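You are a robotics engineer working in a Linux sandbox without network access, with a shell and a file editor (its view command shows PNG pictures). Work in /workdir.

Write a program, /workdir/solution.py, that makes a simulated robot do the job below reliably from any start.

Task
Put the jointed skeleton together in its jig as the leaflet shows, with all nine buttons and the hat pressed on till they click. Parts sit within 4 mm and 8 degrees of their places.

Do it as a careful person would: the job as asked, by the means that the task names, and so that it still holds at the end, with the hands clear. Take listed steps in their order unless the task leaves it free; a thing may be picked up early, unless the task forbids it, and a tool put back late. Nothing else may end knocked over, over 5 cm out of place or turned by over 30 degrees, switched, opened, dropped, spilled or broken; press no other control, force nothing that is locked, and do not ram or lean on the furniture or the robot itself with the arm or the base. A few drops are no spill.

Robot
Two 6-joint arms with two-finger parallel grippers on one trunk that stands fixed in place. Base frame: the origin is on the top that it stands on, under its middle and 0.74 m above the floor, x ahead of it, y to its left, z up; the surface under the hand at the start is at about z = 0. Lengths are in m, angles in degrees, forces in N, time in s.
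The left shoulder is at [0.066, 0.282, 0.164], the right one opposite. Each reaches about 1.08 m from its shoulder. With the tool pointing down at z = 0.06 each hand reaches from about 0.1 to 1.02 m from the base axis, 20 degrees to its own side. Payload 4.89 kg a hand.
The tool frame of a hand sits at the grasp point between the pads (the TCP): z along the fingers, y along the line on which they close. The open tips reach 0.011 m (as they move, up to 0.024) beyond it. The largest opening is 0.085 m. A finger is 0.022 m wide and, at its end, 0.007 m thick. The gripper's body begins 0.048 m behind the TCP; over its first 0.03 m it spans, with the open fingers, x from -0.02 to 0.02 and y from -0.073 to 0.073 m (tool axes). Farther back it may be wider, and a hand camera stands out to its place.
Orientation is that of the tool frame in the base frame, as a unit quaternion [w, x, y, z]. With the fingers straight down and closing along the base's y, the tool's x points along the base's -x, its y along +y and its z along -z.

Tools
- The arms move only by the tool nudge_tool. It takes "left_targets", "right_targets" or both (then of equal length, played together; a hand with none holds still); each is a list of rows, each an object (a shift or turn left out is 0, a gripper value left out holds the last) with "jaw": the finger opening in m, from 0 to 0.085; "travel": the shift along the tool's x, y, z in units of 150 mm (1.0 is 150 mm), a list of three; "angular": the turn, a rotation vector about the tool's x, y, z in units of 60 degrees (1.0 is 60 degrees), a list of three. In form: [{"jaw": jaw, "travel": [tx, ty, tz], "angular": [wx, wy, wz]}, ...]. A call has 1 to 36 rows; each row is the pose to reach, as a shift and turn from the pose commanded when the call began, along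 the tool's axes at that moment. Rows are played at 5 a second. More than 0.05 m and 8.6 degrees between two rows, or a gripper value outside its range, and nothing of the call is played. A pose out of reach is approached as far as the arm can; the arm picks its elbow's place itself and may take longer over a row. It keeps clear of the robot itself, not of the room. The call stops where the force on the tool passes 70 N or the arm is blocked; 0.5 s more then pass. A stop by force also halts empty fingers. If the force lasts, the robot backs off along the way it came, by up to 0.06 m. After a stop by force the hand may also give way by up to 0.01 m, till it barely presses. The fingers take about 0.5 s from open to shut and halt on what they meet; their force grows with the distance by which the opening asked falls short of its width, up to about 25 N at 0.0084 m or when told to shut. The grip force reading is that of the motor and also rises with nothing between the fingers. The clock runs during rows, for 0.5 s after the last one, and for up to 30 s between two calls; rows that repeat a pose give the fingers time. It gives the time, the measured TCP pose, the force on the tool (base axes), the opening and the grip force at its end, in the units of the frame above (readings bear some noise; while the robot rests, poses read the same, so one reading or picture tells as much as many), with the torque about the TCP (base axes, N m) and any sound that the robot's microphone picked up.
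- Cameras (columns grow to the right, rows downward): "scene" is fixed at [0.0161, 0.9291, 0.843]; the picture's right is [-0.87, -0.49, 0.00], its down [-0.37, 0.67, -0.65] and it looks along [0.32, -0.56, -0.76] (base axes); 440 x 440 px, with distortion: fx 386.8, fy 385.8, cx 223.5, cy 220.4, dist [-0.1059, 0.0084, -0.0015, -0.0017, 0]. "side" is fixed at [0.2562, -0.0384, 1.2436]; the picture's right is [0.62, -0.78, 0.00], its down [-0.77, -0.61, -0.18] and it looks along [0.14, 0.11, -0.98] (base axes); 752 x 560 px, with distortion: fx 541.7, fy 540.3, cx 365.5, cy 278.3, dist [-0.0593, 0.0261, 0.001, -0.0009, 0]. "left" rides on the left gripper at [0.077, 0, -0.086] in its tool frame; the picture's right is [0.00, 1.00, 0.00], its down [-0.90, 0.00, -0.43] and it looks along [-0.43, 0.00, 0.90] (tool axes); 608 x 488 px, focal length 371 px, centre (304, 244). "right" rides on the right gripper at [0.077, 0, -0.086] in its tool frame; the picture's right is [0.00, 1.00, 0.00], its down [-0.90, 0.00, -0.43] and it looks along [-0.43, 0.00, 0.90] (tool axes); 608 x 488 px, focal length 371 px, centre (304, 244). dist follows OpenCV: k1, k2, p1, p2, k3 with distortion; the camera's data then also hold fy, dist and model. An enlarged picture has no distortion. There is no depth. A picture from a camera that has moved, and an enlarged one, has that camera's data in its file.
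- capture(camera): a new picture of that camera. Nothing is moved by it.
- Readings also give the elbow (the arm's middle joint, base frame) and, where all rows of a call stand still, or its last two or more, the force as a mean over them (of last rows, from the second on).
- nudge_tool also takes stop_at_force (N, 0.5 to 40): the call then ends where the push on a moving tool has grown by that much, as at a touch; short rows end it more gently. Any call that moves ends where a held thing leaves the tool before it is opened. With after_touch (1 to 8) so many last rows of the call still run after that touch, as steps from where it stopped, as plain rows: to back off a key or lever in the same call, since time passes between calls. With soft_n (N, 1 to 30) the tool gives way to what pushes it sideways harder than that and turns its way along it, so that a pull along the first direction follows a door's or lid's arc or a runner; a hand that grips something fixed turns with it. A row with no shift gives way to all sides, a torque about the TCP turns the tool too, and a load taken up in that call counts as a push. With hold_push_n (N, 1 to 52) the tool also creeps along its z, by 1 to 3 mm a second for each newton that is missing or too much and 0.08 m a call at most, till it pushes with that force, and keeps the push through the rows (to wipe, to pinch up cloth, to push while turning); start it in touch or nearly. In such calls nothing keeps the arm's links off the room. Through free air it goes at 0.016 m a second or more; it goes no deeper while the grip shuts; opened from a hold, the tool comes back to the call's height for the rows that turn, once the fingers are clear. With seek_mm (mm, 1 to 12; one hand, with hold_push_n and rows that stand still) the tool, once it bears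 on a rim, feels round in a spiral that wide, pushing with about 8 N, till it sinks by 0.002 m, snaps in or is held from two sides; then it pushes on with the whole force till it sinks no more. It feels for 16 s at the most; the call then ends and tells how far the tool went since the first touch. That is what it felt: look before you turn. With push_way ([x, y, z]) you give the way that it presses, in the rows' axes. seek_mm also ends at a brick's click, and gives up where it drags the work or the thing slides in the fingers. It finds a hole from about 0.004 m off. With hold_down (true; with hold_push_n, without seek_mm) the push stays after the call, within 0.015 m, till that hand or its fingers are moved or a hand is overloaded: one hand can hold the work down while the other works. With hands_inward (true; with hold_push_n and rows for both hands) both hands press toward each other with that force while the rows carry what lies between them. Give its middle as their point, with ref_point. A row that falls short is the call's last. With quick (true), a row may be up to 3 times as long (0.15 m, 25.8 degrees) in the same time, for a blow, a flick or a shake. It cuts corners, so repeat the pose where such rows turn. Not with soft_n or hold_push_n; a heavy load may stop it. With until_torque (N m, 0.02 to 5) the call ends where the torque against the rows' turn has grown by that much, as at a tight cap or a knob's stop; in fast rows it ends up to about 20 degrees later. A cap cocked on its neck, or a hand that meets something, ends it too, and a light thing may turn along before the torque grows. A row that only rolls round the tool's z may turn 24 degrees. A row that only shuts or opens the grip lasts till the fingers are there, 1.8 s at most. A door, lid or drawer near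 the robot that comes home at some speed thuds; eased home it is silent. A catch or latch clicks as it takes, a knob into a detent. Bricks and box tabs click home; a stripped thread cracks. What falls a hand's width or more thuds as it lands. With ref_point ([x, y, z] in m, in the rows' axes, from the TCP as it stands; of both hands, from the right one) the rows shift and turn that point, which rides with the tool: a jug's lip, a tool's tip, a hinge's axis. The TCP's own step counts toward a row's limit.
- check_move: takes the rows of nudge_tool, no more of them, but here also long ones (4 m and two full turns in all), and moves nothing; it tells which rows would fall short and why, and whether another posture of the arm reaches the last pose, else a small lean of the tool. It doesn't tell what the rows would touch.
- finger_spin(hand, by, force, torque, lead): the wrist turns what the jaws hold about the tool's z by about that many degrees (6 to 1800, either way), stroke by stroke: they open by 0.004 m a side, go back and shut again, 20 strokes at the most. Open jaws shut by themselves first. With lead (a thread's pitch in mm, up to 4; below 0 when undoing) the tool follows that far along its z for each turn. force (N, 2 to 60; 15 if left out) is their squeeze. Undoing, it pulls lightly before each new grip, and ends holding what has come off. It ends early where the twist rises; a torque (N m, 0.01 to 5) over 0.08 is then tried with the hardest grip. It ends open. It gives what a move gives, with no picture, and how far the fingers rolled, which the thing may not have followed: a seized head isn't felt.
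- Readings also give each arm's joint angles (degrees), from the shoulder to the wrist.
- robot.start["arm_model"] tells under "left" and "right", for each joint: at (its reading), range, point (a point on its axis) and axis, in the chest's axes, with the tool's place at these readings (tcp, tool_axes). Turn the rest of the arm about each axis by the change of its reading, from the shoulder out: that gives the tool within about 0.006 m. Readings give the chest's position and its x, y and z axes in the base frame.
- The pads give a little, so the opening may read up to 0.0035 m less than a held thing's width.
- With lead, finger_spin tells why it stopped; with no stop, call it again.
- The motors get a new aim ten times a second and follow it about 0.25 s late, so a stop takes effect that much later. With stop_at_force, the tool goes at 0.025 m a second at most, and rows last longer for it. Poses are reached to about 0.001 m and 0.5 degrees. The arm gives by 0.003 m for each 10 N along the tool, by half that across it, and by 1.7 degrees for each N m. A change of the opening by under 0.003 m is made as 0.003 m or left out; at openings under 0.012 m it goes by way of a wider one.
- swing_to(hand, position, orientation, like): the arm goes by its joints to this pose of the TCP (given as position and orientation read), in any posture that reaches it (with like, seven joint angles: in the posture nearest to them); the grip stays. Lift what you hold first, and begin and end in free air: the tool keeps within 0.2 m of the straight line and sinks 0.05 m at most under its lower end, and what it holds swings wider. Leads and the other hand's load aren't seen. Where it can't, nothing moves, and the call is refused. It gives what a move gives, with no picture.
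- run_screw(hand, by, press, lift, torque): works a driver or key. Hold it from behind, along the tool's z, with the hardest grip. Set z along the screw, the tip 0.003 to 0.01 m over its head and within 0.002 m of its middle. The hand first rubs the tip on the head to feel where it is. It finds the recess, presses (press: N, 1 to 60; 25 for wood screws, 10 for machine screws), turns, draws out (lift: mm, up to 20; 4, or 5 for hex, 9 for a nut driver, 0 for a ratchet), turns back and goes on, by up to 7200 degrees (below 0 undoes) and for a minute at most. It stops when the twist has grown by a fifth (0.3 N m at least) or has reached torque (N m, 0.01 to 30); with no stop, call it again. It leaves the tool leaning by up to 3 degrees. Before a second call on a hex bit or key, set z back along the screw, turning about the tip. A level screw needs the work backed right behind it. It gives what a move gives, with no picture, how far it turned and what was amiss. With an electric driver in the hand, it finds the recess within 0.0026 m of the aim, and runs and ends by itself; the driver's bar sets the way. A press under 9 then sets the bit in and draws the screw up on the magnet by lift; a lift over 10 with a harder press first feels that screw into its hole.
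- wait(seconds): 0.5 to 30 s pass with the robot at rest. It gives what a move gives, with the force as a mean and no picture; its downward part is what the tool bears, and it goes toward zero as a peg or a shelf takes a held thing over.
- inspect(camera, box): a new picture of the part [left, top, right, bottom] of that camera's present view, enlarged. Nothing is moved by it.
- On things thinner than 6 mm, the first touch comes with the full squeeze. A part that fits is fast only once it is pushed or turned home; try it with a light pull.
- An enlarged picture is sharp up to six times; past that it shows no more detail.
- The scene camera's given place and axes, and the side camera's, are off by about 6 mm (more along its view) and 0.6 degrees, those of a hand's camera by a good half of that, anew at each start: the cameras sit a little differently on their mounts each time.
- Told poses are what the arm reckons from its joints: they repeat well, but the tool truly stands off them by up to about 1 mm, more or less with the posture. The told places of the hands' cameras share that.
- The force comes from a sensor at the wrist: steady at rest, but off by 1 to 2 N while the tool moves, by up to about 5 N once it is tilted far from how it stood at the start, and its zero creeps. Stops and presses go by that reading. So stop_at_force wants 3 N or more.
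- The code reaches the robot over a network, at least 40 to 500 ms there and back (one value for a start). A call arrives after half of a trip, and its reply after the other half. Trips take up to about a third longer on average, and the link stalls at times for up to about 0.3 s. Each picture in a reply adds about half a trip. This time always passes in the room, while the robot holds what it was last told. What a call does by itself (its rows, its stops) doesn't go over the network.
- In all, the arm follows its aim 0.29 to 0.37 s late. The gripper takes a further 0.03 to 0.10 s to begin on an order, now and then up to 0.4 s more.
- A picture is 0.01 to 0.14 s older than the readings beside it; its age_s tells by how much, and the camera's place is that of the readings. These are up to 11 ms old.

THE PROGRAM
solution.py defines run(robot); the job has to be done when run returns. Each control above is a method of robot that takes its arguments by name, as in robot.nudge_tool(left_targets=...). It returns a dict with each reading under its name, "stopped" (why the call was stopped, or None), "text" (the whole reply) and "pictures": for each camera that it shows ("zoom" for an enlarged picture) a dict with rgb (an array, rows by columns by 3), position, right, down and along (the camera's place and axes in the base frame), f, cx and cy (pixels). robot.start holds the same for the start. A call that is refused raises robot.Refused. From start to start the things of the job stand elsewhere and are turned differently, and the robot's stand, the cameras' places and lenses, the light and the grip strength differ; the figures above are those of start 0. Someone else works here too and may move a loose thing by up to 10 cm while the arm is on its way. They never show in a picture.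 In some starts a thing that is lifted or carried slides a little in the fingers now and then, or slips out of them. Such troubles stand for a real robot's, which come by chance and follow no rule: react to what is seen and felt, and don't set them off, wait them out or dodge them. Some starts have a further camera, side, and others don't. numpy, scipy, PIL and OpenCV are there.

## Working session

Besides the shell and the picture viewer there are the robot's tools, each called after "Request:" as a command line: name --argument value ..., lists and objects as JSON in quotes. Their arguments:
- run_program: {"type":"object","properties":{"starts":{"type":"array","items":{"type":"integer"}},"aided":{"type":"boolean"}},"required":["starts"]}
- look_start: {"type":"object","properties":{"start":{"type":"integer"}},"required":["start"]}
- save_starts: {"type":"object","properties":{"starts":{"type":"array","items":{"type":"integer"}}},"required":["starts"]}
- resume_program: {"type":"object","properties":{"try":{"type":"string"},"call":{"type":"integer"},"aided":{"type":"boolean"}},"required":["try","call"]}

Start 0 reads:
clock: 0.0
left_position: [0.6278, 0.3089, 0.3049]
left_orientation: [0.0, 0.0, 1.0, 0.0]
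left_contact_force: [0.0, 0.0, 0.0]
left_moment: [0.0, 0.0, 0.0]
left_width: 0.0852
left_finger_force: 0.0
left_joint angles: [-2.4, 9.8, 0.0, 85.5, 95.3, 90.0, -2.4]
left_elbow: [0.133, 0.4159, 0.583]
right_position: [0.6573, -0.2752, 0.2706]
right_orientation: [-0.001, 0.0, 1.0, 0.0]
right_contact_force: [0.0, 0.0, 0.0]
right_moment: [0.0, 0.0, 0.0]
right_width: 0.0852
right_finger_force: 0.1
right_joint angles: [1.0, 15.4, 0.0, 83.5, 98.8, 90.0, 1.0]
right_elbow: [0.1728, -0.4109, 0.574]
chest position: [0.0002, 0.0001, 0.1642]
chest axes: [[1.0, -0.0004, 0.0], [0.0004, 1.0, 0.0], [0.0, 0.0, 1.0]]
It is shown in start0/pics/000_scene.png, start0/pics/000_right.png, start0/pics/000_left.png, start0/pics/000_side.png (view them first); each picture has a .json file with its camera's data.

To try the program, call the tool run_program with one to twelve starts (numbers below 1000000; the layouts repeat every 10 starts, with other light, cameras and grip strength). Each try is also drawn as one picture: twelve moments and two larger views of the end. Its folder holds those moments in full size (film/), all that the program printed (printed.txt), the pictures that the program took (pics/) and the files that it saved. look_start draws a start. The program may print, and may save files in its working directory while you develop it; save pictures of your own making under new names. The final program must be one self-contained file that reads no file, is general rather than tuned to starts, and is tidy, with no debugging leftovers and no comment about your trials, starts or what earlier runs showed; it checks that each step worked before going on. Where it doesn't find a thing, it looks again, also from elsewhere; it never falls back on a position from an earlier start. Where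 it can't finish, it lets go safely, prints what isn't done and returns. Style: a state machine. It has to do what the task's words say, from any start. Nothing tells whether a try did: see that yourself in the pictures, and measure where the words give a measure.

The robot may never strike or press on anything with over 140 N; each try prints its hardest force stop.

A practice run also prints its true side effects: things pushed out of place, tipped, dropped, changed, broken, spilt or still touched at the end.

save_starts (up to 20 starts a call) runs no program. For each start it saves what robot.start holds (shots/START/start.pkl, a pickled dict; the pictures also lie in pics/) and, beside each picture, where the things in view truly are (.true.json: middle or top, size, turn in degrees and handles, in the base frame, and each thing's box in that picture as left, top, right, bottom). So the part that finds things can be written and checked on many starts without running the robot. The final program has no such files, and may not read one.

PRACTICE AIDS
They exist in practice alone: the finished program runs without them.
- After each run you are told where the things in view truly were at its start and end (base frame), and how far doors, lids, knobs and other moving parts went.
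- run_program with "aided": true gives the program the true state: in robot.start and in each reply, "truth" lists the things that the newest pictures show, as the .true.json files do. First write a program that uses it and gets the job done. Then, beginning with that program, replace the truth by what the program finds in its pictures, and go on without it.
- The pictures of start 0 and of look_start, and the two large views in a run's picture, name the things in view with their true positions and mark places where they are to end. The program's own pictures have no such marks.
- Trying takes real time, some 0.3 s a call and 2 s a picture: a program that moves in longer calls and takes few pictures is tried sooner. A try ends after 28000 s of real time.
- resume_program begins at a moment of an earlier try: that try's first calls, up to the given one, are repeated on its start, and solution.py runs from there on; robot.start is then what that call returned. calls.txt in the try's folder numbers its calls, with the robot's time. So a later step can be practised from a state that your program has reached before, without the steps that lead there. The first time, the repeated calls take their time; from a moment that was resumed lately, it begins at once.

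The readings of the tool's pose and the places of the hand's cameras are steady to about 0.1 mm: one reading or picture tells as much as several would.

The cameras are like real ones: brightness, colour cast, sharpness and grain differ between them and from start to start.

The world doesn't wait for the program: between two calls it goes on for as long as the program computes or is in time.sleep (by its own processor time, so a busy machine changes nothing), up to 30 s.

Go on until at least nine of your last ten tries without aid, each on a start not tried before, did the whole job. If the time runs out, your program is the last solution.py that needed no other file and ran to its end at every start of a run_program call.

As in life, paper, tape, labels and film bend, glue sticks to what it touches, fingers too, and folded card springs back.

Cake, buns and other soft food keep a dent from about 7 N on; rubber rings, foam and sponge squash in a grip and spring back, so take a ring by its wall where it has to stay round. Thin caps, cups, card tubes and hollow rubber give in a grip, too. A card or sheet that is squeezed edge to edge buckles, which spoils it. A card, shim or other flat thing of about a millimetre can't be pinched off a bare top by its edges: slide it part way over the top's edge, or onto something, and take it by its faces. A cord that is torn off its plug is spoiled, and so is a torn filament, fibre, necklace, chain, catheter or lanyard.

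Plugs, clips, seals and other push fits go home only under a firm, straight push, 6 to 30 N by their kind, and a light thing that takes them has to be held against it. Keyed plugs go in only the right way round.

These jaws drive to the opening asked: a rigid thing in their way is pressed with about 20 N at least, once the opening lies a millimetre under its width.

```bash
cd /workdir; ls -laR . | head -50; cat start0/pics/*.json; nproc; free -g; python3 -c "import cv2, scipy, numpy; print(cv2.__version__, scipy.__version__, numpy.__version__)"
```

```text
.:
total 16
drwxr-xr-x  4 agent agent 4096 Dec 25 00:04 .
drwxr-xr-x 22 root  root  4096 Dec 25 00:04 ..
drwxr-xr-x  2 agent agent 4096 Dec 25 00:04 pics
drwxr-xr-x  3 agent agent 4096 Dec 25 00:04 start0

./pics:
total 8
drwxr-xr-x 2 agent agent 4096 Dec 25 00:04 .
drwxr-xr-x 4 agent agent 4096 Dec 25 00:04 ..

./start0:
total 12
drwxr-xr-x 3 agent agent 4096 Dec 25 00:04 .
drwxr-xr-x 4 agent agent 4096 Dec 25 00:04 ..
drwxr-xr-x 2 agent agent 4096 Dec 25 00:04 pics

./start0/pics:
total 1700
drwxr-xr-x 2 agent agent   4096 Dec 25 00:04 .
drwxr-xr-x 3 agent agent   4096 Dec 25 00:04 ..
-rw-r--r-- 1 agent agent    197 Jan  1  1970 000_left.json
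-rw-r--r-- 1 agent agent 466561 Jan  1  1970 000_left.png
-rw-r--r-- 1 agent agent    196 Jan  1  1970 000_right.json
-rw-r--r-- 1 agent agent 368341 Jan  1  1970 000_right.png
-rw-r--r-- 1 agent agent    277 Jan  1  1970 000_scene.json
-rw-r--r-- 1 agent agent 293357 Jan  1  1970 000_scene.png
-rw-r--r-- 1 agent agent    276 Jan  1  1970 000_side.json
-rw-r--r-- 1 agent agent 584453 Jan  1  1970 000_side.png
{"position": [0.5503, 0.3098, 0.3906], "right": [0.0004, 1.0, -0.0005], "down": [0.9025, -0.0002, 0.4307], "along": [0.4307, -0.0007, -0.9025], "f": 371.1, "cx": 304.0, "cy": 244.0, "age_s": 0.037}{"position": [0.5805, -0.2752, 0.3575], "right": [-0.0004, 1.0, 0.0004], "down": [0.9033, 0.0002, 0.4291], "along": [0.4291, 0.0004, -0.9033], "f": 371.1, "cx": 304.0, "cy": 244.0, "age_s": 0.031}{"position": [0.0161, 0.9291, 0.843], "right": [-0.8719, -0.4897, 0.0], "down": [-0.3737, 0.6653, -0.6464], "along": [0.3166, -0.5635, -0.763], "f": 386.8, "cx": 223.5, "cy": 220.4, "fy": 385.8, "dist": [-0.1059, 0.0084, -0.0015, -0.0017, 0], "model": "radial", "age_s": 0.032}{"position": [0.2562, -0.0384, 1.2436], "right": [0.6233, -0.7819, 0.0], "down": [-0.7686, -0.6127, -0.1838], "along": [0.1437, 0.1146, -0.983], "f": 541.7, "cx": 365.5, "cy": 278.3, "fy": 540.3, "dist": [-0.0593, 0.0261, 0.001, -0.0009, 0], "model": "radial", "age_s": 0.037}2
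               total        used        free      shared  buff/cache   available
Mem:               3           0           3           0           0           3
Swap:              0           0           0
4.12.0 1.16.1 2.3.5
```

View /workdir/start0/pics/000_scene.png

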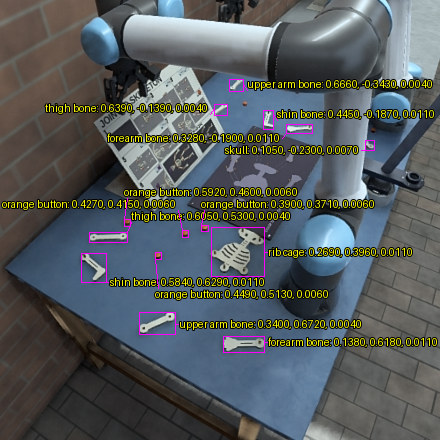

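View /workdir/start0/pics/000_side.png

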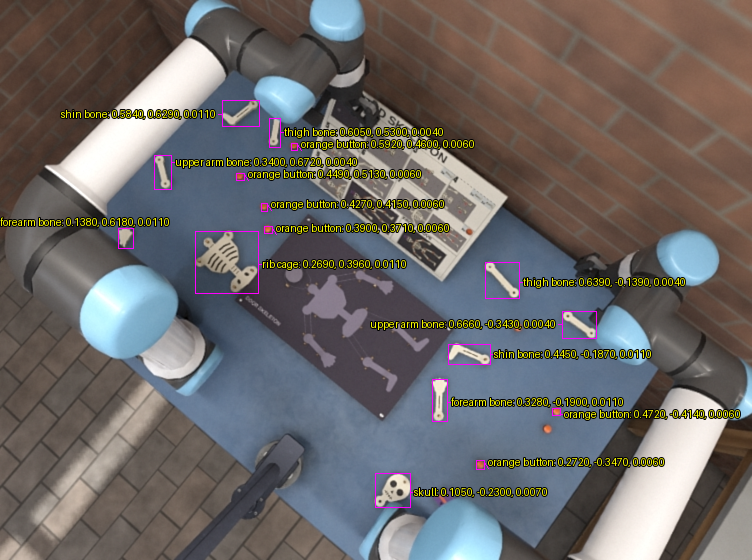

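View /workdir/start0/pics/000_left.png

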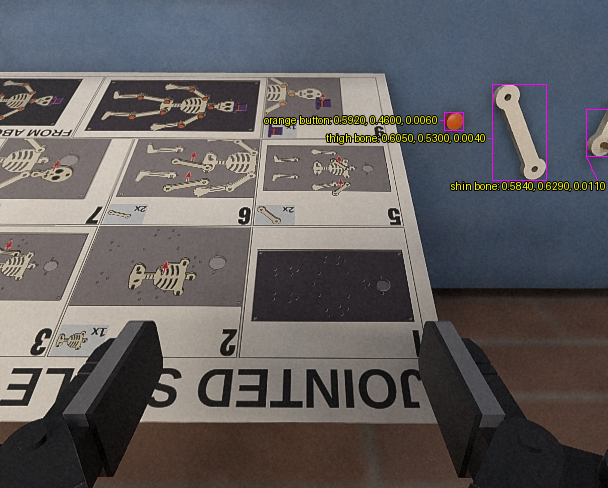

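View /workdir/start0/pics/000_right.png

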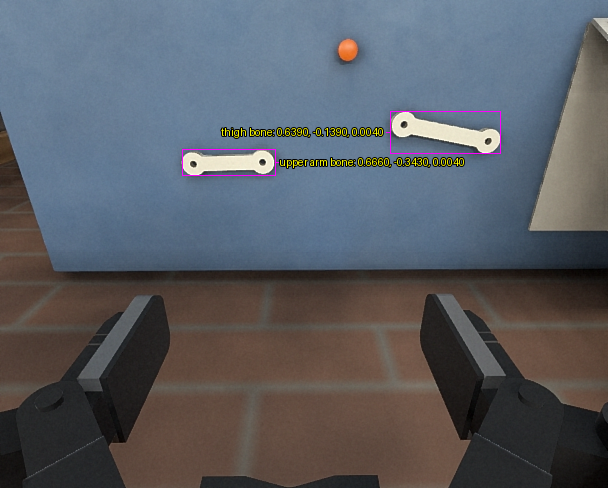

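Request:
save_starts --starts '[0,1,2,3,4,5,6,7,8,9]'

```text
shots/0: start.pkl, pics/000_scene.true.json, pics/000_right.true.json, pics/000_left.true.json, pics/000_side.true.json
shots/1: start.pkl, pics/000_scene.true.json, pics/000_right.true.json, pics/000_left.true.json, pics/000_side.true.json
shots/2: start.pkl, pics/000_scene.true.json, pics/000_right.true.json, pics/000_left.true.json, pics/000_side.true.json
shots/3: start.pkl, pics/000_scene.true.json, pics/000_right.true.json, pics/000_left.true.json, pics/000_side.true.json
shots/4: start.pkl, pics/000_scene.true.json, pics/000_right.true.json, pics/000_left.true.json, pics/000_side.true.json
shots/5: start.pkl, pics/000_scene.true.json, pics/000_right.true.json, pics/000_left.true.json, pics/000_side.true.json
shots/6: start.pkl, pics/000_scene.true.json, pics/000_right.true.json, pics/000_left.true.json, pics/000_side.true.json
shots/7: start.pkl, pics/000_scene.true.json, pics/000_right.true.json, pics/000_left.true.json, pics/000_side.true.json
shots/8: start.pkl, pics/000_scene.true.json, pics/000_right.true.json, pics/000_left.true.json, pics/000_side.true.json
shots/9: start.pkl, pics/000_scene.true.json, pics/000_right.true.json, pics/000_left.true.json, pics/000_side.true.json
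```

```bash
cd /workdir; ls -R shots | head -40; cat shots/0/pics/000_side.true.json; echo; python3 -c "
import pickle
d=pickle.load(open('shots/0/start.pkl','rb'))
for k,v in d.items():
    if k=='pictures':
        for c,p in v.items(): print(c,{a:(b if a!='rgb' else b.shape) for a,b in p.items()})
    else: print(k,':',v)
"
```

```text
shots:
0
1
2
3
4
5
6
7
8
9

shots/0:
pics
start.pkl

shots/0/pics:
000_left.json
000_left.png
000_left.true.json
000_right.json
000_right.png
000_right.true.json
000_scene.json
000_scene.png
000_scene.true.json
000_side.json
000_side.png
000_side.true.json

shots/1:
pics
start.pkl

shots/1/pics:
000_left.json
000_left.png
000_left.true.json
000_right.json
000_right.png
{"time_s": 0.0, "things": [{"name": "rib cage", "centre": [0.269, 0.396, 0.011], "size": [0.114, 0.153, 0.022], "yaw": -6.0, "tilt": 0, "foot_top_z": [0.0, 0.022], "box": [195, 231, 258, 293]}, {"name": "forearm bone", "centre": [0.138, 0.618, 0.011], "size": [0.034, 0.094, 0.022], "yaw": 120.0, "tilt": 0, "foot_top_z": [0.0, 0.022], "box": [118, 228, 133, 248]}, {"name": "shin bone", "centre": [0.584, 0.629, 0.011], "size": [0.042, 0.09, 0.022], "yaw": -100.0, "tilt": 0, "foot_top_z": [0.0, 0.022], "box": [222, 100, 259, 126]}, {"name": "forearm bone", "centre": [0.328, -0.19, 0.011], "size": [0.034, 0.094, 0.022], "yaw": 125.0, "tilt": 0, "foot_top_z": [0.0, 0.022], "box": [432, 379, 447, 421]}, {"name": "shin bone", "centre": [0.445, -0.187, 0.011], "size": [0.042, 0.09, 0.022], "yaw": -165.0, "tilt": 0, "foot_top_z": [0.0, 0.022], "box": [448, 344, 490, 364]}, {"name": "skull", "centre": [0.105, -0.23, 0.007], "size": [0.054, 0.088, 0.014], "yaw": -104.0, "tilt": 0, "foot_top_z": [0.0, 0.014], "box": [375, 473, 410, 507]}, {"name": "upper arm bone", "centre": [0.34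, 0.672, 0.004], "size": [0.022, 0.088, 0.008], "yaw": 147.0, "tilt": 0, "foot_top_z": [0.0, 0.008], "box": [154, 155, 171, 189]}, {"name": "thigh bone", "centre": [0.605, 0.53, 0.004], "size": [0.022, 0.104, 0.008], "yaw": 122.0, "tilt": 0, "foot_top_z": [0.0, 0.008], "box": [269, 118, 280, 147]}, {"name": "upper arm bone", "centre": [0.666, -0.343, 0.004], "size": [0.022, 0.088, 0.008], "yaw": 1.0, "tilt": 0, "foot_top_z": [0.0, 0.008], "box": [562, 311, 596, 338]}, {"name": "thigh bone", "centre": [0.639, -0.139, 0.004], "size": [0.022, 0.104, 0.008], "yaw": -11.0, "tilt": 0, "foot_top_z": [0.0, 0.008], "box": [485, 262, 519, 298]}, {"name": "orange button", "centre": [0.39, 0.371, 0.006], "size": [0.016, 0.016, 0.011], "yaw": 164.0, "tilt": 0, "foot_top_z": [0.0, 0.011], "box": [264, 226, 272, 233]}, {"name": "orange button", "centre": [0.427, 0.415, 0.006], "size": [0.016, 0.016, 0.011], "yaw": 71.0, "tilt": 0, "foot_top_z": [0.0, 0.011], "box": [261, 203, 267, 211]}, {"name": "orange button", "centre": [0.592, 0.46, 0.006], "size": [0.016, 0.016, 0.011], "yaw": 11.0, "tilt": 0, "foot_top_z": [0.0, 0.011], "box": [291, 143, 297, 150]}, {"name": "orange button", "centre": [0.449, 0.513, 0.006], "size": [0.016, 0.016, 0.011], "yaw": -9.0, "tilt": 0, "foot_top_z": [0.0, 0.011], "box": [236, 173, 244, 180]}, {"name": "orange button", "centre": [0.472, -0.414, 0.006], "size": [0.016, 0.016, 0.011], "yaw": -11.0, "tilt": 0, "foot_top_z": [0.0, 0.011], "box": [552, 408, 560, 415]}, {"name": "orange button", "centre": [0.272, -0.347, 0.006], "size": [0.016, 0.016, 0.011], "yaw": -72.0, "tilt": 0, "foot_top_z": [0.0, 0.011], "box": [476, 460, 484, 469]}]}
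stopped : None
text : clock: 0.0
left_position: [0.6278, 0.3089, 0.3049]
left_orientation: [0.0, 0.0, 1.0, 0.0]
left_contact_force: [0.0, 0.0, 0.0]
left_moment: [0.0, 0.0, 0.0]
left_width: 0.0852
left_finger_force: 0.0
left_joint angles: [-2.4, 9.8, 0.0, 85.5, 95.3, 90.0, -2.4]
left_elbow: [0.133, 0.4159, 0.583]
right_position: [0.6573, -0.2752, 0.2706]
right_orientation: [-0.001, 0.0, 1.0, 0.0]
right_contact_force: [0.0, 0.0, 0.0]
right_moment: [0.0, 0.0, 0.0]
right_width: 0.0852
right_finger_force: 0.1
right_joint angles: [1.0, 15.4, 0.0, 83.5, 98.8, 90.0, 1.0]
right_elbow: [0.1728, -0.4109, 0.574]
chest position: [0.0002, 0.0001, 0.1642]
chest axes: [[1.0, -0.0004, 0.0], [0.0004, 1.0, 0.0], [0.0, 0.0, 1.0]]
clock : 0.0
left_position : [0.6278, 0.3089, 0.3049]
left_orientation : [0.0, 0.0, 1.0, 0.0]
left_contact_force : [0.0, 0.0, 0.0]
left_moment : [0.0, 0.0, 0.0]
left_width : 0.0852
left_finger_force : 0.0
left_joint angles : [-2.4, 9.8, 0.0, 85.5, 95.3, 90.0, -2.4]
left_elbow : [0.133, 0.4159, 0.583]
right_position : [0.6573, -0.2752, 0.2706]
right_orientation : [-0.001, 0.0, 1.0, 0.0]
right_contact_force : [0.0, 0.0, 0.0]
right_moment : [0.0, 0.0, 0.0]
right_width : 0.0852
right_finger_force : 0.1
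right_joint angles : [1.0, 15.4, 0.0, 83.5, 98.8, 90.0, 1.0]
right_elbow : [0.1728, -0.4109, 0.574]
chest position : [0.0002, 0.0001, 0.1642]
chest axes : [[1.0, -0.0004, 0.0], [0.0004, 1.0, 0.0], [0.0, 0.0, 1.0]]
scene {'position': array([0.0161, 0.9291, 0.843 ]), 'right': array([-0.8719, -0.4897,  0.    ]), 'down': array([-0.3737,  0.6653, -0.6464]), 'along': array([ 0.3166, -0.5635, -0.763 ]), 'f': 386.8, 'cx': 223.5, 'cy': 220.4, 'fy': 385.8, 'dist': array([-0.1059,  0.0084, -0.0015, -0.0017,  0.    ]), 'model': 'radial', 'age_s': 0.032, 'rgb': (440, 440, 3)}
right {'position': array([ 0.5805, -0.2752,  0.3575]), 'right': array([-4.e-04,  1.e+00,  4.e-04]), 'down': array([9.033e-01, 2.000e-04, 4.291e-01]), 'along': array([ 4.291e-01,  4.000e-04, -9.033e-01]), 'f': 371.1, 'cx': 304.0, 'cy': 244.0, 'age_s': 0.031, 'rgb': (488, 608, 3)}
left {'position': array([0.5503, 0.3098, 0.3906]), 'right': array([ 4.e-04,  1.e+00, -5.e-04]), 'down': array([ 9.025e-01, -2.000e-04,  4.307e-01]), 'along': array([ 4.307e-01, -7.000e-04, -9.025e-01]), 'f': 371.1, 'cx': 304.0, 'cy': 244.0, 'age_s': 0.037, 'rgb': (488, 608, 3)}
side {'position': array([ 0.2562, -0.0384,  1.2436]), 'right': array([ 0.6233, -0.7819,  0.    ]), 'down': array([-0.7686, -0.6127, -0.1838]), 'along': array([ 0.1437,  0.1146, -0.983 ]), 'f': 541.7, 'cx': 365.5, 'cy': 278.3, 'fy': 540.3, 'dist': array([-0.0593,  0.0261,  0.001 , -0.0009,  0.    ]), 'model': 'radial', 'age_s': 0.037, 'rgb': (560, 752, 3)}
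arm_model : {'left': {'at': [-2.35, 9.79, 0.0, 85.47, 95.26, 89.99, -2.37], 'range': [[-170.0, 170.0], [-95.0, 112.0], [0.0, 0.0], [2.0, 164.0], [-66.0, 273.0], [-170.0, 170.0], [-175.0, 175.0]], 'point': [[0.06, 0.42, 0.0], [0.0657, 0.2821, 0.0], [0.0657, 0.2821, 0.0], [0.1325, 0.416, 0.4188], [0.5225, 0.432, 0.3829], [0.5277, 0.3051, 0.3829], [0.6276, 0.3092, 0.2829]], 'axis': [[0.0, 0.0, -1.0], [-0.041, 0.9992, 0.0], [0.0, 0.0, 0.0], [-0.041, 0.9992, 0.0], [0.041, -0.9992, 0.0], [0.9992, 0.041, 0.0], [0.0, 0.0002, 1.0]], 'slides': [False, False, False, False, False, False, False], 'tcp': [0.6276, 0.3092, 0.1409], 'tool_axes': [[-1.0, 0.0003, 0.0], [0.0003, 1.0, -0.0002], [0.0, -0.0002, -1.0]]}, 'right': {'at': [1.03, 15.43, 0.0, 83.5, 98.83, 89.95, 1.01], 'range': [[-170.0, 170.0], [-95.0, 112.0], [0.0, 0.0], [2.0, 164.0], [-66.0, 273.0], [-170.0, 170.0], [-175.0, 175.0]], 'point': [[0.06, -0.42, 0.0], [0.0575, -0.282, 0.0], [0.0575, -0.282, 0.0], [0.1729, -0.411, 0.4097], [0.5601, -0.404, 0.3489], [0.5578, -0.277, 0.3489], [0.6576, -0.2751, 0.2487]], 'axis': [[0.0, 0.0, 1.0], [-0.018, 0.9998, 0.0], [0.0, 0.0, 0.0], [-0.018, 0.9998, 0.0], [0.018, -0.9998, 0.0], [-0.9998, -0.018, 0.0016], [-0.0016, 0.0008, -1.0]], 'slides': [False, False, False, False, False, False, False], 'tcp': [0.6574, -0.275, 0.1067], 'tool_axes': [[-1.0, -0.0003, 0.0016], [-0.0003, 1.0, 0.0008], [-0.0016, 0.0008, -1.0]]}}
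```

```bash
cd /workdir; python3 -c "
import json,glob,pickle
for s in range(10):
    d=pickle.load(open(f'shots/{s}/start.pkl','rb'))
    print('---',s,list(d['pictures']),d['left_position'],d['right_position'], d['chest position'], d['arm_model']['left']['point'][0], d['arm_model']['right']['point'][0])
    for c in ('scene','side'):
        if c in d['pictures']:
            p=d['pictures'][c]; print(c,p['position'],p['along'],p['f'],p['rgb'].shape)
    print('hand', d['pictures']['left']['f'], d['pictures']['left']['rgb'].shape, d['pictures']['left'].keys())
    seen={}
    for f in glob.glob(f'shots/{s}/pics/*.true.json'):
        for t in json.load(open(f))['things']:
            seen[(t['name'],tuple(t['centre']))]=t
    for k in sorted(seen): 
        t=seen[k]; print('  ',t['name'],t['centre'],t['size'],t['yaw'],t['tilt'],[ (a,t[a]) for a in t if a not in ('name','centre','size','yaw','tilt','box','foot_top_z')])
"
python3 -c "
from PIL import Image
import glob
ims=[Image.open(f'/workdir/shots/{s}/pics/000_side.png') for s in range(10)]
for k in range(0,10,4):
    W=Image.new('RGB',(1600,1200))
    for i,im in enumerate(ims[k:k+4]): W.paste(im,((i%2)*800,(i//2)*600))
    W.save(f'/tmp/side{k}.png')
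"
```

```text
--- 0 ['scene', 'right', 'left', 'side'] [0.6278, 0.3089, 0.3049] [0.6573, -0.2752, 0.2706] [0.0002, 0.0001, 0.1642] [0.06, 0.42, 0.0] [0.06, -0.42, 0.0]
scene [0.0161 0.9291 0.843 ] [ 0.3166 -0.5635 -0.763 ] 386.8 (440, 440, 3)
side [ 0.2562 -0.0384  1.2436] [ 0.1437  0.1146 -0.983 ] 541.7 (560, 752, 3)
hand 371.1 (488, 608, 3) dict_keys(['position', 'right', 'down', 'along', 'f', 'cx', 'cy', 'age_s', 'rgb'])
   forearm bone [0.138, 0.618, 0.011] [0.034, 0.094, 0.022] 120.0 0 []
   forearm bone [0.328, -0.19, 0.011] [0.034, 0.094, 0.022] 125.0 0 []
   orange button [0.272, -0.347, 0.006] [0.016, 0.016, 0.011] -72.0 0 []
   orange button [0.39, 0.371, 0.006] [0.016, 0.016, 0.011] 164.0 0 []
   orange button [0.427, 0.415, 0.006] [0.016, 0.016, 0.011] 71.0 0 []
   orange button [0.449, 0.513, 0.006] [0.016, 0.016, 0.011] -9.0 0 []
   orange button [0.472, -0.414, 0.006] [0.016, 0.016, 0.011] -11.0 0 []
   orange button [0.592, 0.46, 0.006] [0.016, 0.016, 0.011] 11.0 0 []
   rib cage [0.269, 0.396, 0.011] [0.114, 0.153, 0.022] -6.0 0 []
   shin bone [0.445, -0.187, 0.011] [0.042, 0.09, 0.022] -165.0 0 []
   shin bone [0.584, 0.629, 0.011] [0.042, 0.09, 0.022] -100.0 0 []
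   skull [0.105, -0.23, 0.007] [0.054, 0.088, 0.014] -104.0 0 []
   thigh bone [0.605, 0.53, 0.004] [0.022, 0.104, 0.008] 122.0 0 []
   thigh bone [0.639, -0.139, 0.004] [0.022, 0.104, 0.008] -11.0 0 []
   upper arm bone [0.34, 0.672, 0.004] [0.022, 0.088, 0.008] 147.0 0 []
   upper arm bone [0.666, -0.343, 0.004] [0.022, 0.088, 0.008] 1.0 0 []
--- 1 ['scene', 'right', 'left', 'side'] [0.4739, -0.0245, 0.2741] [0.3501, -0.8966, 0.2753] [-0.0001, -0.0001, 0.1639] [0.06, 0.42, 0.0] [0.06, -0.42, 0.0]
scene [ 0.4802 -1.6836  0.4389] [-0.1231  0.9618 -0.2445] 531.1 (440, 440, 3)
side [-0.5653  0.8199  1.5275] [ 0.4418 -0.5062 -0.7407] 724.9 (560, 752, 3)
hand 371.1 (488, 608, 3) dict_keys(['position', 'right', 'down', 'along', 'f', 'cx', 'cy', 'age_s', 'rgb'])
   forearm bone [0.199, 0.431, 0.011] [0.034, 0.094, 0.022] 47.0 0 []
   forearm bone [0.307, -0.435, 0.011] [0.034, 0.094, 0.022] 142.0 0 []
   orange button [0.146, -0.484, 0.006] [0.016, 0.016, 0.011] 142.0 0 []
   orange button [0.297, 0.422, 0.006] [0.016, 0.016, 0.011] -138.0 0 []
   orange button [0.427, -0.465, 0.006] [0.016, 0.016, 0.011] -142.0 0 []
   orange button [0.451, 0.193, 0.006] [0.016, 0.016, 0.011] -168.0 0 []
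   orange button [0.459, 0.154, 0.006] [0.016, 0.016, 0.011] 43.0 0 []
   orange button [0.665, 0.193, 0.006] [0.016, 0.016, 0.011] -120.0 0 []
   rib cage [0.194, 0.204, 0.011] [0.114, 0.153, 0.022] 55.0 0 []
   shin bone [0.277, 0.343, 0.011] [0.042, 0.09, 0.022] -81.0 0 []
   shin bone [0.62, -0.597, 0.011] [0.042, 0.09, 0.022] -66.0 0 []
   skull [0.498, -0.711, 0.007] [0.054, 0.088, 0.014] -130.0 0 []
   thigh bone [0.378, 0.214, 0.004] [0.022, 0.104, 0.008] -137.0 0 []
   thigh bone [0.57, -0.491, 0.004] [0.022, 0.104, 0.008] -37.0 0 []
   upper arm bone [0.298, -0.715, 0.004] [0.022, 0.088, 0.008] -65.0 0 []
   upper arm bone [0.403, 0.339, 0.004] [0.022, 0.088, 0.008] 65.0 0 []
--- 2 ['scene', 'right', 'left', 'side'] [0.5458, 0.4725, 0.2704] [0.5597, -0.0402, 0.3338] [0.0, 0.0001, 0.164] [0.06, 0.42, 0.0] [0.06, -0.42, 0.0]
scene [ 0.6163 -0.7631  0.8092] [-0.1951  0.6136 -0.7652] 413.9 (440, 440, 3)
side [-6.0000e-04  3.4390e-01  1.2104e+00] [ 0.2316 -0.228  -0.9457] 553.3 (560, 752, 3)
hand 371.1 (488, 608, 3) dict_keys(['position', 'right', 'down', 'along', 'f', 'cx', 'cy', 'age_s', 'rgb'])
   forearm bone [0.565, 0.362, 0.011] [0.034, 0.094, 0.022] 147.0 0 []
   forearm bone [0.599, -0.44, 0.011] [0.034, 0.094, 0.022] -6.0 0 []
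   orange button [0.238, -0.299, 0.006] [0.016, 0.016, 0.011] 10.0 0 []
   orange button [0.367, 0.398, 0.006] [0.016, 0.016, 0.011] 118.0 0 []
   orange button [0.433, -0.175, 0.006] [0.016, 0.016, 0.011] 47.0 0 []
   orange button [0.475, -0.293, 0.006] [0.016, 0.016, 0.011] -151.0 0 []
   orange button [0.593, -0.237, 0.006] [0.016, 0.016, 0.011] 51.0 0 []
   orange button [0.6, 0.452, 0.006] [0.016, 0.016, 0.011] 163.0 0 []
   rib cage [0.238, 0.418, 0.011] [0.114, 0.153, 0.022] 112.0 0 []
   shin bone [0.248, -0.247, 0.011] [0.042, 0.09, 0.022] 83.0 0 []
   shin bone [0.486, 0.533, 0.011] [0.042, 0.09, 0.022] -122.0 0 []
   skull [0.168, -0.099, 0.007] [0.054, 0.088, 0.014] 138.0 0 []
   thigh bone [0.45, 0.403, 0.004] [0.022, 0.104, 0.008] 143.0 0 []
   thigh bone [0.59, -0.349, 0.004] [0.022, 0.104, 0.008] 99.0 0 []
   upper arm bone [0.232, 0.629, 0.004] [0.022, 0.088, 0.008] -158.0 0 []
   upper arm bone [0.502, -0.045, 0.004] [0.022, 0.088, 0.008] 173.0 0 []
--- 3 ['scene', 'right', 'left', 'side'] [0.5604, 0.0319, 0.3144] [0.4912, -0.4771, 0.2968] [0.0, 0.0001, 0.1642] [0.06, 0.42, 0.0] [0.06, -0.42, 0.0]
scene [ 0.304  -1.0508  0.4927] [-0.0275  0.9073 -0.4195] 459.5 (440, 440, 3)
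side [-0.2405  1.2152  0.8869] [ 0.3798 -0.738  -0.5578] 724.9 (560, 752, 3)
hand 371.1 (488, 608, 3) dict_keys(['position', 'right', 'down', 'along', 'f', 'cx', 'cy', 'age_s', 'rgb'])
   forearm bone [0.29, -0.264, 0.011] [0.034, 0.094, 0.022] 1.0 0 []
   forearm bone [0.392, 0.367, 0.011] [0.034, 0.094, 0.022] 143.0 0 []
   orange button [0.248, 0.385, 0.006] [0.016, 0.016, 0.011] 131.0 0 []
   orange button [0.304, -0.188, 0.006] [0.016, 0.016, 0.011] 149.0 0 []
   orange button [0.439, 0.083, 0.006] [0.016, 0.016, 0.011] 99.0 0 []
   orange button [0.474, 0.201, 0.006] [0.016, 0.016, 0.011] -60.0 0 []
   orange button [0.487, 0.311, 0.006] [0.016, 0.016, 0.011] -154.0 0 []
   orange button [0.662, 0.301, 0.006] [0.016, 0.016, 0.011] 15.0 0 []
   rib cage [0.073, 0.272, 0.011] [0.114, 0.153, 0.022] 73.0 0 []
   shin bone [0.216, 0.465, 0.011] [0.042, 0.09, 0.022] -63.0 0 []
   shin bone [0.444, -0.493, 0.011] [0.042, 0.09, 0.022] -138.0 0 []
   skull [0.177, -0.249, 0.007] [0.054, 0.088, 0.014] 158.0 0 []
   thigh bone [0.441, -0.384, 0.004] [0.022, 0.104, 0.008] 108.0 0 []
   thigh bone [0.615, 0.481, 0.004] [0.022, 0.104, 0.008] 24.0 0 []
   upper arm bone [0.422, 0.566, 0.004] [0.022, 0.088, 0.008] -81.0 0 []
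   upper arm bone [0.464, -0.225, 0.004] [0.022, 0.088, 0.008] -24.0 0 []
--- 4 ['scene', 'right', 'left', 'side'] [0.5892, 0.4937, 0.3021] [0.551, -0.1038, 0.3383] [0.0001, -0.0001, 0.1639] [0.06, 0.42, 0.0] [0.06, -0.42, 0.0]
scene [ 0.3043 -0.8971  0.4523] [ 0.1396  0.9082 -0.3946] 414.9 (440, 440, 3)
side [-0.1501  0.3379  1.487 ] [ 0.3306 -0.1331 -0.9343] 724.9 (560, 752, 3)
hand 371.1 (488, 608, 3) dict_keys(['position', 'right', 'down', 'along', 'f', 'cx', 'cy', 'age_s', 'rgb'])
   forearm bone [0.389, 0.622, 0.011] [0.034, 0.094, 0.022] 117.0 0 []
   forearm bone [0.584, -0.156, 0.011] [0.034, 0.094, 0.022] -64.0 0 []
   orange button [0.136, -0.27, 0.006] [0.016, 0.016, 0.011] -163.0 0 []
   orange button [0.446, -0.163, 0.006] [0.016, 0.016, 0.011] 49.0 0 []
   orange button [0.498, 0.171, 0.006] [0.016, 0.016, 0.011] -143.0 0 []
   orange button [0.514, 0.508, 0.006] [0.016, 0.016, 0.011] -107.0 0 []
   orange button [0.519, -0.024, 0.006] [0.016, 0.016, 0.011] 49.0 0 []
   orange button [0.523, 0.351, 0.006] [0.016, 0.016, 0.011] -175.0 0 []
   rib cage [0.27, 0.407, 0.011] [0.114, 0.153, 0.022] -108.0 0 []
   shin bone [0.242, 0.562, 0.011] [0.042, 0.09, 0.022] -169.0 0 []
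   shin bone [0.459, -0.314, 0.011] [0.042, 0.09, 0.022] 162.0 0 []
   skull [0.223, -0.248, 0.007] [0.054, 0.088, 0.014] -120.0 0 []
   thigh bone [0.359, -0.181, 0.004] [0.022, 0.104, 0.008] -66.0 0 []
   thigh bone [0.453, 0.407, 0.004] [0.022, 0.104, 0.008] -31.0 0 []
   upper arm bone [0.158, -0.069, 0.004] [0.022, 0.088, 0.008] -98.0 0 []
   upper arm bone [0.583, 0.437, 0.004] [0.022, 0.088, 0.008] 152.0 0 []
--- 5 ['scene', 'right', 'left', 'side'] [0.5386, 0.3195, 0.2504] [0.6803, -0.2409, 0.2529] [-0.0, 0.0001, 0.1638] [0.06, 0.42, 0.0] [0.06, -0.42, 0.0]
scene [ 0.3039 -0.9828  1.1092] [ 0.0118  0.6919 -0.7219] 449.5 (440, 440, 3)
side [0.0474 0.2653 1.2114] [ 0.2677 -0.1466 -0.9523] 469.0 (560, 752, 3)
hand 371.1 (488, 608, 3) dict_keys(['position', 'right', 'down', 'along', 'f', 'cx', 'cy', 'age_s', 'rgb'])
   forearm bone [0.093, -0.269, 0.011] [0.034, 0.094, 0.022] -49.0 0 []
   forearm bone [0.622, 0.404, 0.011] [0.034, 0.094, 0.022] 45.0 0 []
   orange button [0.397, 0.485, 0.006] [0.016, 0.016, 0.011] -23.0 0 []
   orange button [0.431, -0.342, 0.006] [0.016, 0.016, 0.011] -168.0 0 []
   orange button [0.449, 0.68, 0.006] [0.016, 0.016, 0.011] 119.0 0 []
   orange button [0.498, 0.363, 0.006] [0.016, 0.016, 0.011] -57.0 0 []
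   orange button [0.532, -0.26, 0.006] [0.016, 0.016, 0.011] -35.0 0 []
   orange button [0.648, -0.154, 0.006] [0.016, 0.016, 0.011] -95.0 0 []
   rib cage [0.243, 0.457, 0.011] [0.114, 0.153, 0.022] 150.0 0 []
   shin bone [0.299, -0.36, 0.011] [0.042, 0.09, 0.022] -75.0 0 []
   shin bone [0.639, 0.582, 0.011] [0.042, 0.09, 0.022] -173.0 0 []
   skull [0.295, -0.238, 0.007] [0.054, 0.088, 0.014] -37.0 0 []
   thigh bone [0.464, -0.217, 0.004] [0.022, 0.104, 0.008] 172.0 0 []
   thigh bone [0.481, 0.535, 0.004] [0.022, 0.104, 0.008] 152.0 0 []
   upper arm bone [0.179, 0.643, 0.004] [0.022, 0.088, 0.008] 148.0 0 []
   upper arm bone [0.282, -0.444, 0.004] [0.022, 0.088, 0.008] -55.0 0 []
--- 6 ['scene', 'right', 'left', 'side'] [0.562, 0.3326, 0.2456] [0.5302, -0.1825, 0.2497] [-0.0, -0.0, 0.1641] [0.06, 0.42, 0.0] [0.06, -0.42, 0.0]
scene [ 0.1343 -0.8837  0.542 ] [ 0.2517  0.8255 -0.5052] 430.8 (440, 440, 3)
side [-0.5392 -0.7858  1.5078] [ 0.4638  0.4555 -0.7599] 724.9 (560, 752, 3)
hand 371.1 (488, 608, 3) dict_keys(['position', 'right', 'down', 'along', 'f', 'cx', 'cy', 'age_s', 'rgb'])
   forearm bone [0.248, 0.626, 0.011] [0.034, 0.094, 0.022] 161.0 0 []
   forearm bone [0.292, -0.192, 0.011] [0.034, 0.094, 0.022] -11.0 0 []
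   orange button [0.365, -0.483, 0.006] [0.016, 0.016, 0.011] 162.0 0 []
   orange button [0.381, 0.382, 0.006] [0.016, 0.016, 0.011] 44.0 0 []
   orange button [0.502, -0.323, 0.006] [0.016, 0.016, 0.011] -140.0 0 []
   orange button [0.541, 0.414, 0.006] [0.016, 0.016, 0.011] -92.0 0 []
   orange button [0.613, 0.457, 0.006] [0.016, 0.016, 0.011] 98.0 0 []
   orange button [0.666, 0.496, 0.006] [0.016, 0.016, 0.011] -164.0 0 []
   rib cage [0.216, 0.405, 0.011] [0.114, 0.153, 0.022] 99.0 0 []
   shin bone [0.482, 0.48, 0.011] [0.042, 0.09, 0.022] -81.0 0 []
   shin bone [0.504, -0.402, 0.011] [0.042, 0.09, 0.022] 23.0 0 []
   skull [0.568, -0.193, 0.007] [0.054, 0.088, 0.014] -63.0 0 []
   thigh bone [0.404, -0.211, 0.004] [0.022, 0.104, 0.008] 174.0 0 []
   thigh bone [0.449, 0.382, 0.004] [0.022, 0.104, 0.008] 27.0 0 []
   upper arm bone [0.489, 0.572, 0.004] [0.022, 0.088, 0.008] 10.0 0 []
   upper arm bone [0.546, -0.273, 0.004] [0.022, 0.088, 0.008] 77.0 0 []
--- 7 ['scene', 'right', 'left', 'side'] [0.5814, 0.2345, 0.2881] [0.5262, -0.1968, 0.3404] [0.0, -0.0001, 0.1639] [0.06, 0.42, 0.0] [0.06, -0.42, 0.0]
scene [0.2399 1.0059 0.6815] [ 0.1375 -0.7806 -0.6097] 365.3 (440, 440, 3)
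side [ 0.056  -0.1199  1.1525] [ 0.2991  0.1313 -0.9451] 641.3 (560, 752, 3)
hand 371.1 (488, 608, 3) dict_keys(['position', 'right', 'down', 'along', 'f', 'cx', 'cy', 'age_s', 'rgb'])
   forearm bone [0.313, -0.232, 0.011] [0.034, 0.094, 0.022] 1.0 0 []
   forearm bone [0.434, 0.395, 0.011] [0.034, 0.094, 0.022] -74.0 0 []
   orange button [0.198, 0.389, 0.006] [0.016, 0.016, 0.011] 3.0 0 []
   orange button [0.412, -0.292, 0.006] [0.016, 0.016, 0.011] -170.0 0 []
   orange button [0.51, 0.233, 0.006] [0.016, 0.016, 0.011] -150.0 0 []
   orange button [0.521, -0.433, 0.006] [0.016, 0.016, 0.011] 58.0 0 []
   orange button [0.59, 0.484, 0.006] [0.016, 0.016, 0.011] -131.0 0 []
   orange button [0.683, 0.367, 0.006] [0.016, 0.016, 0.011] 80.0 0 []
   rib cage [0.311, 0.555, 0.011] [0.114, 0.153, 0.022] 42.0 0 []
   shin bone [0.62, 0.569, 0.011] [0.042, 0.09, 0.022] -82.0 0 []
   shin bone [0.647, -0.24, 0.011] [0.042, 0.09, 0.022] -162.0 0 []
   skull [0.154, -0.053, 0.007] [0.054, 0.088, 0.014] 100.0 0 []
   thigh bone [0.507, -0.318, 0.004] [0.022, 0.104, 0.008] 142.0 0 []
   thigh bone [0.527, 0.551, 0.004] [0.022, 0.104, 0.008] -15.0 0 []
   upper arm bone [0.334, -0.408, 0.004] [0.022, 0.088, 0.008] 0.0 0 []
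   upper arm bone [0.449, 0.502, 0.004] [0.022, 0.088, 0.008] 160.0 0 []
--- 8 ['scene', 'right', 'left', 'side'] [0.5948, 0.3791, 0.2642] [0.5464, -0.1279, 0.2474] [0.0001, 0.0003, 0.164] [0.06, 0.42, 0.0] [0.06, -0.42, 0.0]
scene [-0.4027  0.9778  1.5816] [ 0.3883 -0.4693 -0.7931] 524.7 (440, 440, 3)
side [0.0641 0.1607 1.2115] [ 0.2618 -0.1297 -0.9564] 671.4 (560, 752, 3)
hand 371.1 (488, 608, 3) dict_keys(['position', 'right', 'down', 'along', 'f', 'cx', 'cy', 'age_s', 'rgb'])
   forearm bone [0.118, -0.099, 0.011] [0.034, 0.094, 0.022] -65.0 0 []
   forearm bone [0.49, 0.635, 0.011] [0.034, 0.094, 0.022] 93.0 0 []
   orange button [0.271, -0.142, 0.006] [0.016, 0.016, 0.011] -45.0 0 []
   orange button [0.309, 0.554, 0.006] [0.016, 0.016, 0.011] 3.0 0 []
   orange button [0.506, 0.196, 0.006] [0.016, 0.016, 0.011] -67.0 0 []
   orange button [0.516, 0.0, 0.006] [0.016, 0.016, 0.011] -122.0 0 []
   orange button [0.517, 0.423, 0.006] [0.016, 0.016, 0.011] 39.0 0 []
   orange button [0.645, -0.319, 0.006] [0.016, 0.016, 0.011] -82.0 0 []
   rib cage [0.362, 0.426, 0.011] [0.114, 0.153, 0.022] -91.0 0 []
   shin bone [0.218, 0.523, 0.011] [0.042, 0.09, 0.022] -50.0 0 []
   shin bone [0.276, -0.395, 0.011] [0.042, 0.09, 0.022] 57.0 0 []
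   skull [0.447, -0.163, 0.007] [0.054, 0.088, 0.014] -29.0 0 []
   thigh bone [0.486, 0.342, 0.004] [0.022, 0.104, 0.008] 13.0 0 []
   thigh bone [0.612, -0.432, 0.004] [0.022, 0.104, 0.008] -129.0 0 []
   upper arm bone [0.503, -0.297, 0.004] [0.022, 0.088, 0.008] -67.0 0 []
   upper arm bone [0.645, 0.468, 0.004] [0.022, 0.088, 0.008] 47.0 0 []
--- 9 ['scene', 'right', 'left', 'side'] [0.5527, 0.2607, 0.2865] [0.4986, -0.2581, 0.2823] [0.0, 0.0002, 0.1642] [0.06, 0.42, 0.0] [0.06, -0.42, 0.0]
scene [-0.1811  0.6412  1.2814] [ 0.416  -0.3524 -0.8383] 471.1 (440, 440, 3)
side [ 1.7160e-01 -3.0000e-04  1.2051e+00] [ 0.2026  0.0024 -0.9793] 587.2 (560, 752, 3)
hand 371.1 (488, 608, 3) dict_keys(['position', 'right', 'down', 'along', 'f', 'cx', 'cy', 'age_s', 'rgb'])
   forearm bone [0.513, 0.17, 0.011] [0.034, 0.094, 0.022] 17.0 0 []
   forearm bone [0.599, -0.349, 0.011] [0.034, 0.094, 0.022] -35.0 0 []
   orange button [0.174, -0.242, 0.006] [0.016, 0.016, 0.011] 5.0 0 []
   orange button [0.427, 0.34, 0.006] [0.016, 0.016, 0.011] -67.0 0 []
   orange button [0.454, -0.297, 0.006] [0.016, 0.016, 0.011] 4.0 0 []
   orange button [0.467, 0.481, 0.006] [0.016, 0.016, 0.011] -135.0 0 []
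   orange button [0.49, 0.423, 0.006] [0.016, 0.016, 0.011] -22.0 0 []
   orange button [0.612, 0.487, 0.006] [0.016, 0.016, 0.011] 78.0 0 []
   rib cage [0.272, 0.412, 0.011] [0.114, 0.153, 0.022] -13.0 0 []
   shin bone [0.654, -0.463, 0.011] [0.042, 0.09, 0.022] -72.0 0 []
   shin bone [0.67, 0.352, 0.011] [0.042, 0.09, 0.022] -157.0 0 []
   skull [0.392, -0.211, 0.007] [0.054, 0.088, 0.014] -89.0 0 []
   thigh bone [0.39, -0.367, 0.004] [0.022, 0.104, 0.008] 97.0 0 []
   thigh bone [0.561, 0.327, 0.004] [0.022, 0.104, 0.008] 87.0 0 []
   upper arm bone [0.291, -0.284, 0.004] [0.022, 0.088, 0.008] 162.0 0 []
   upper arm bone [0.581, 0.41, 0.004] [0.022, 0.088, 0.008] 35.0 0 []
```

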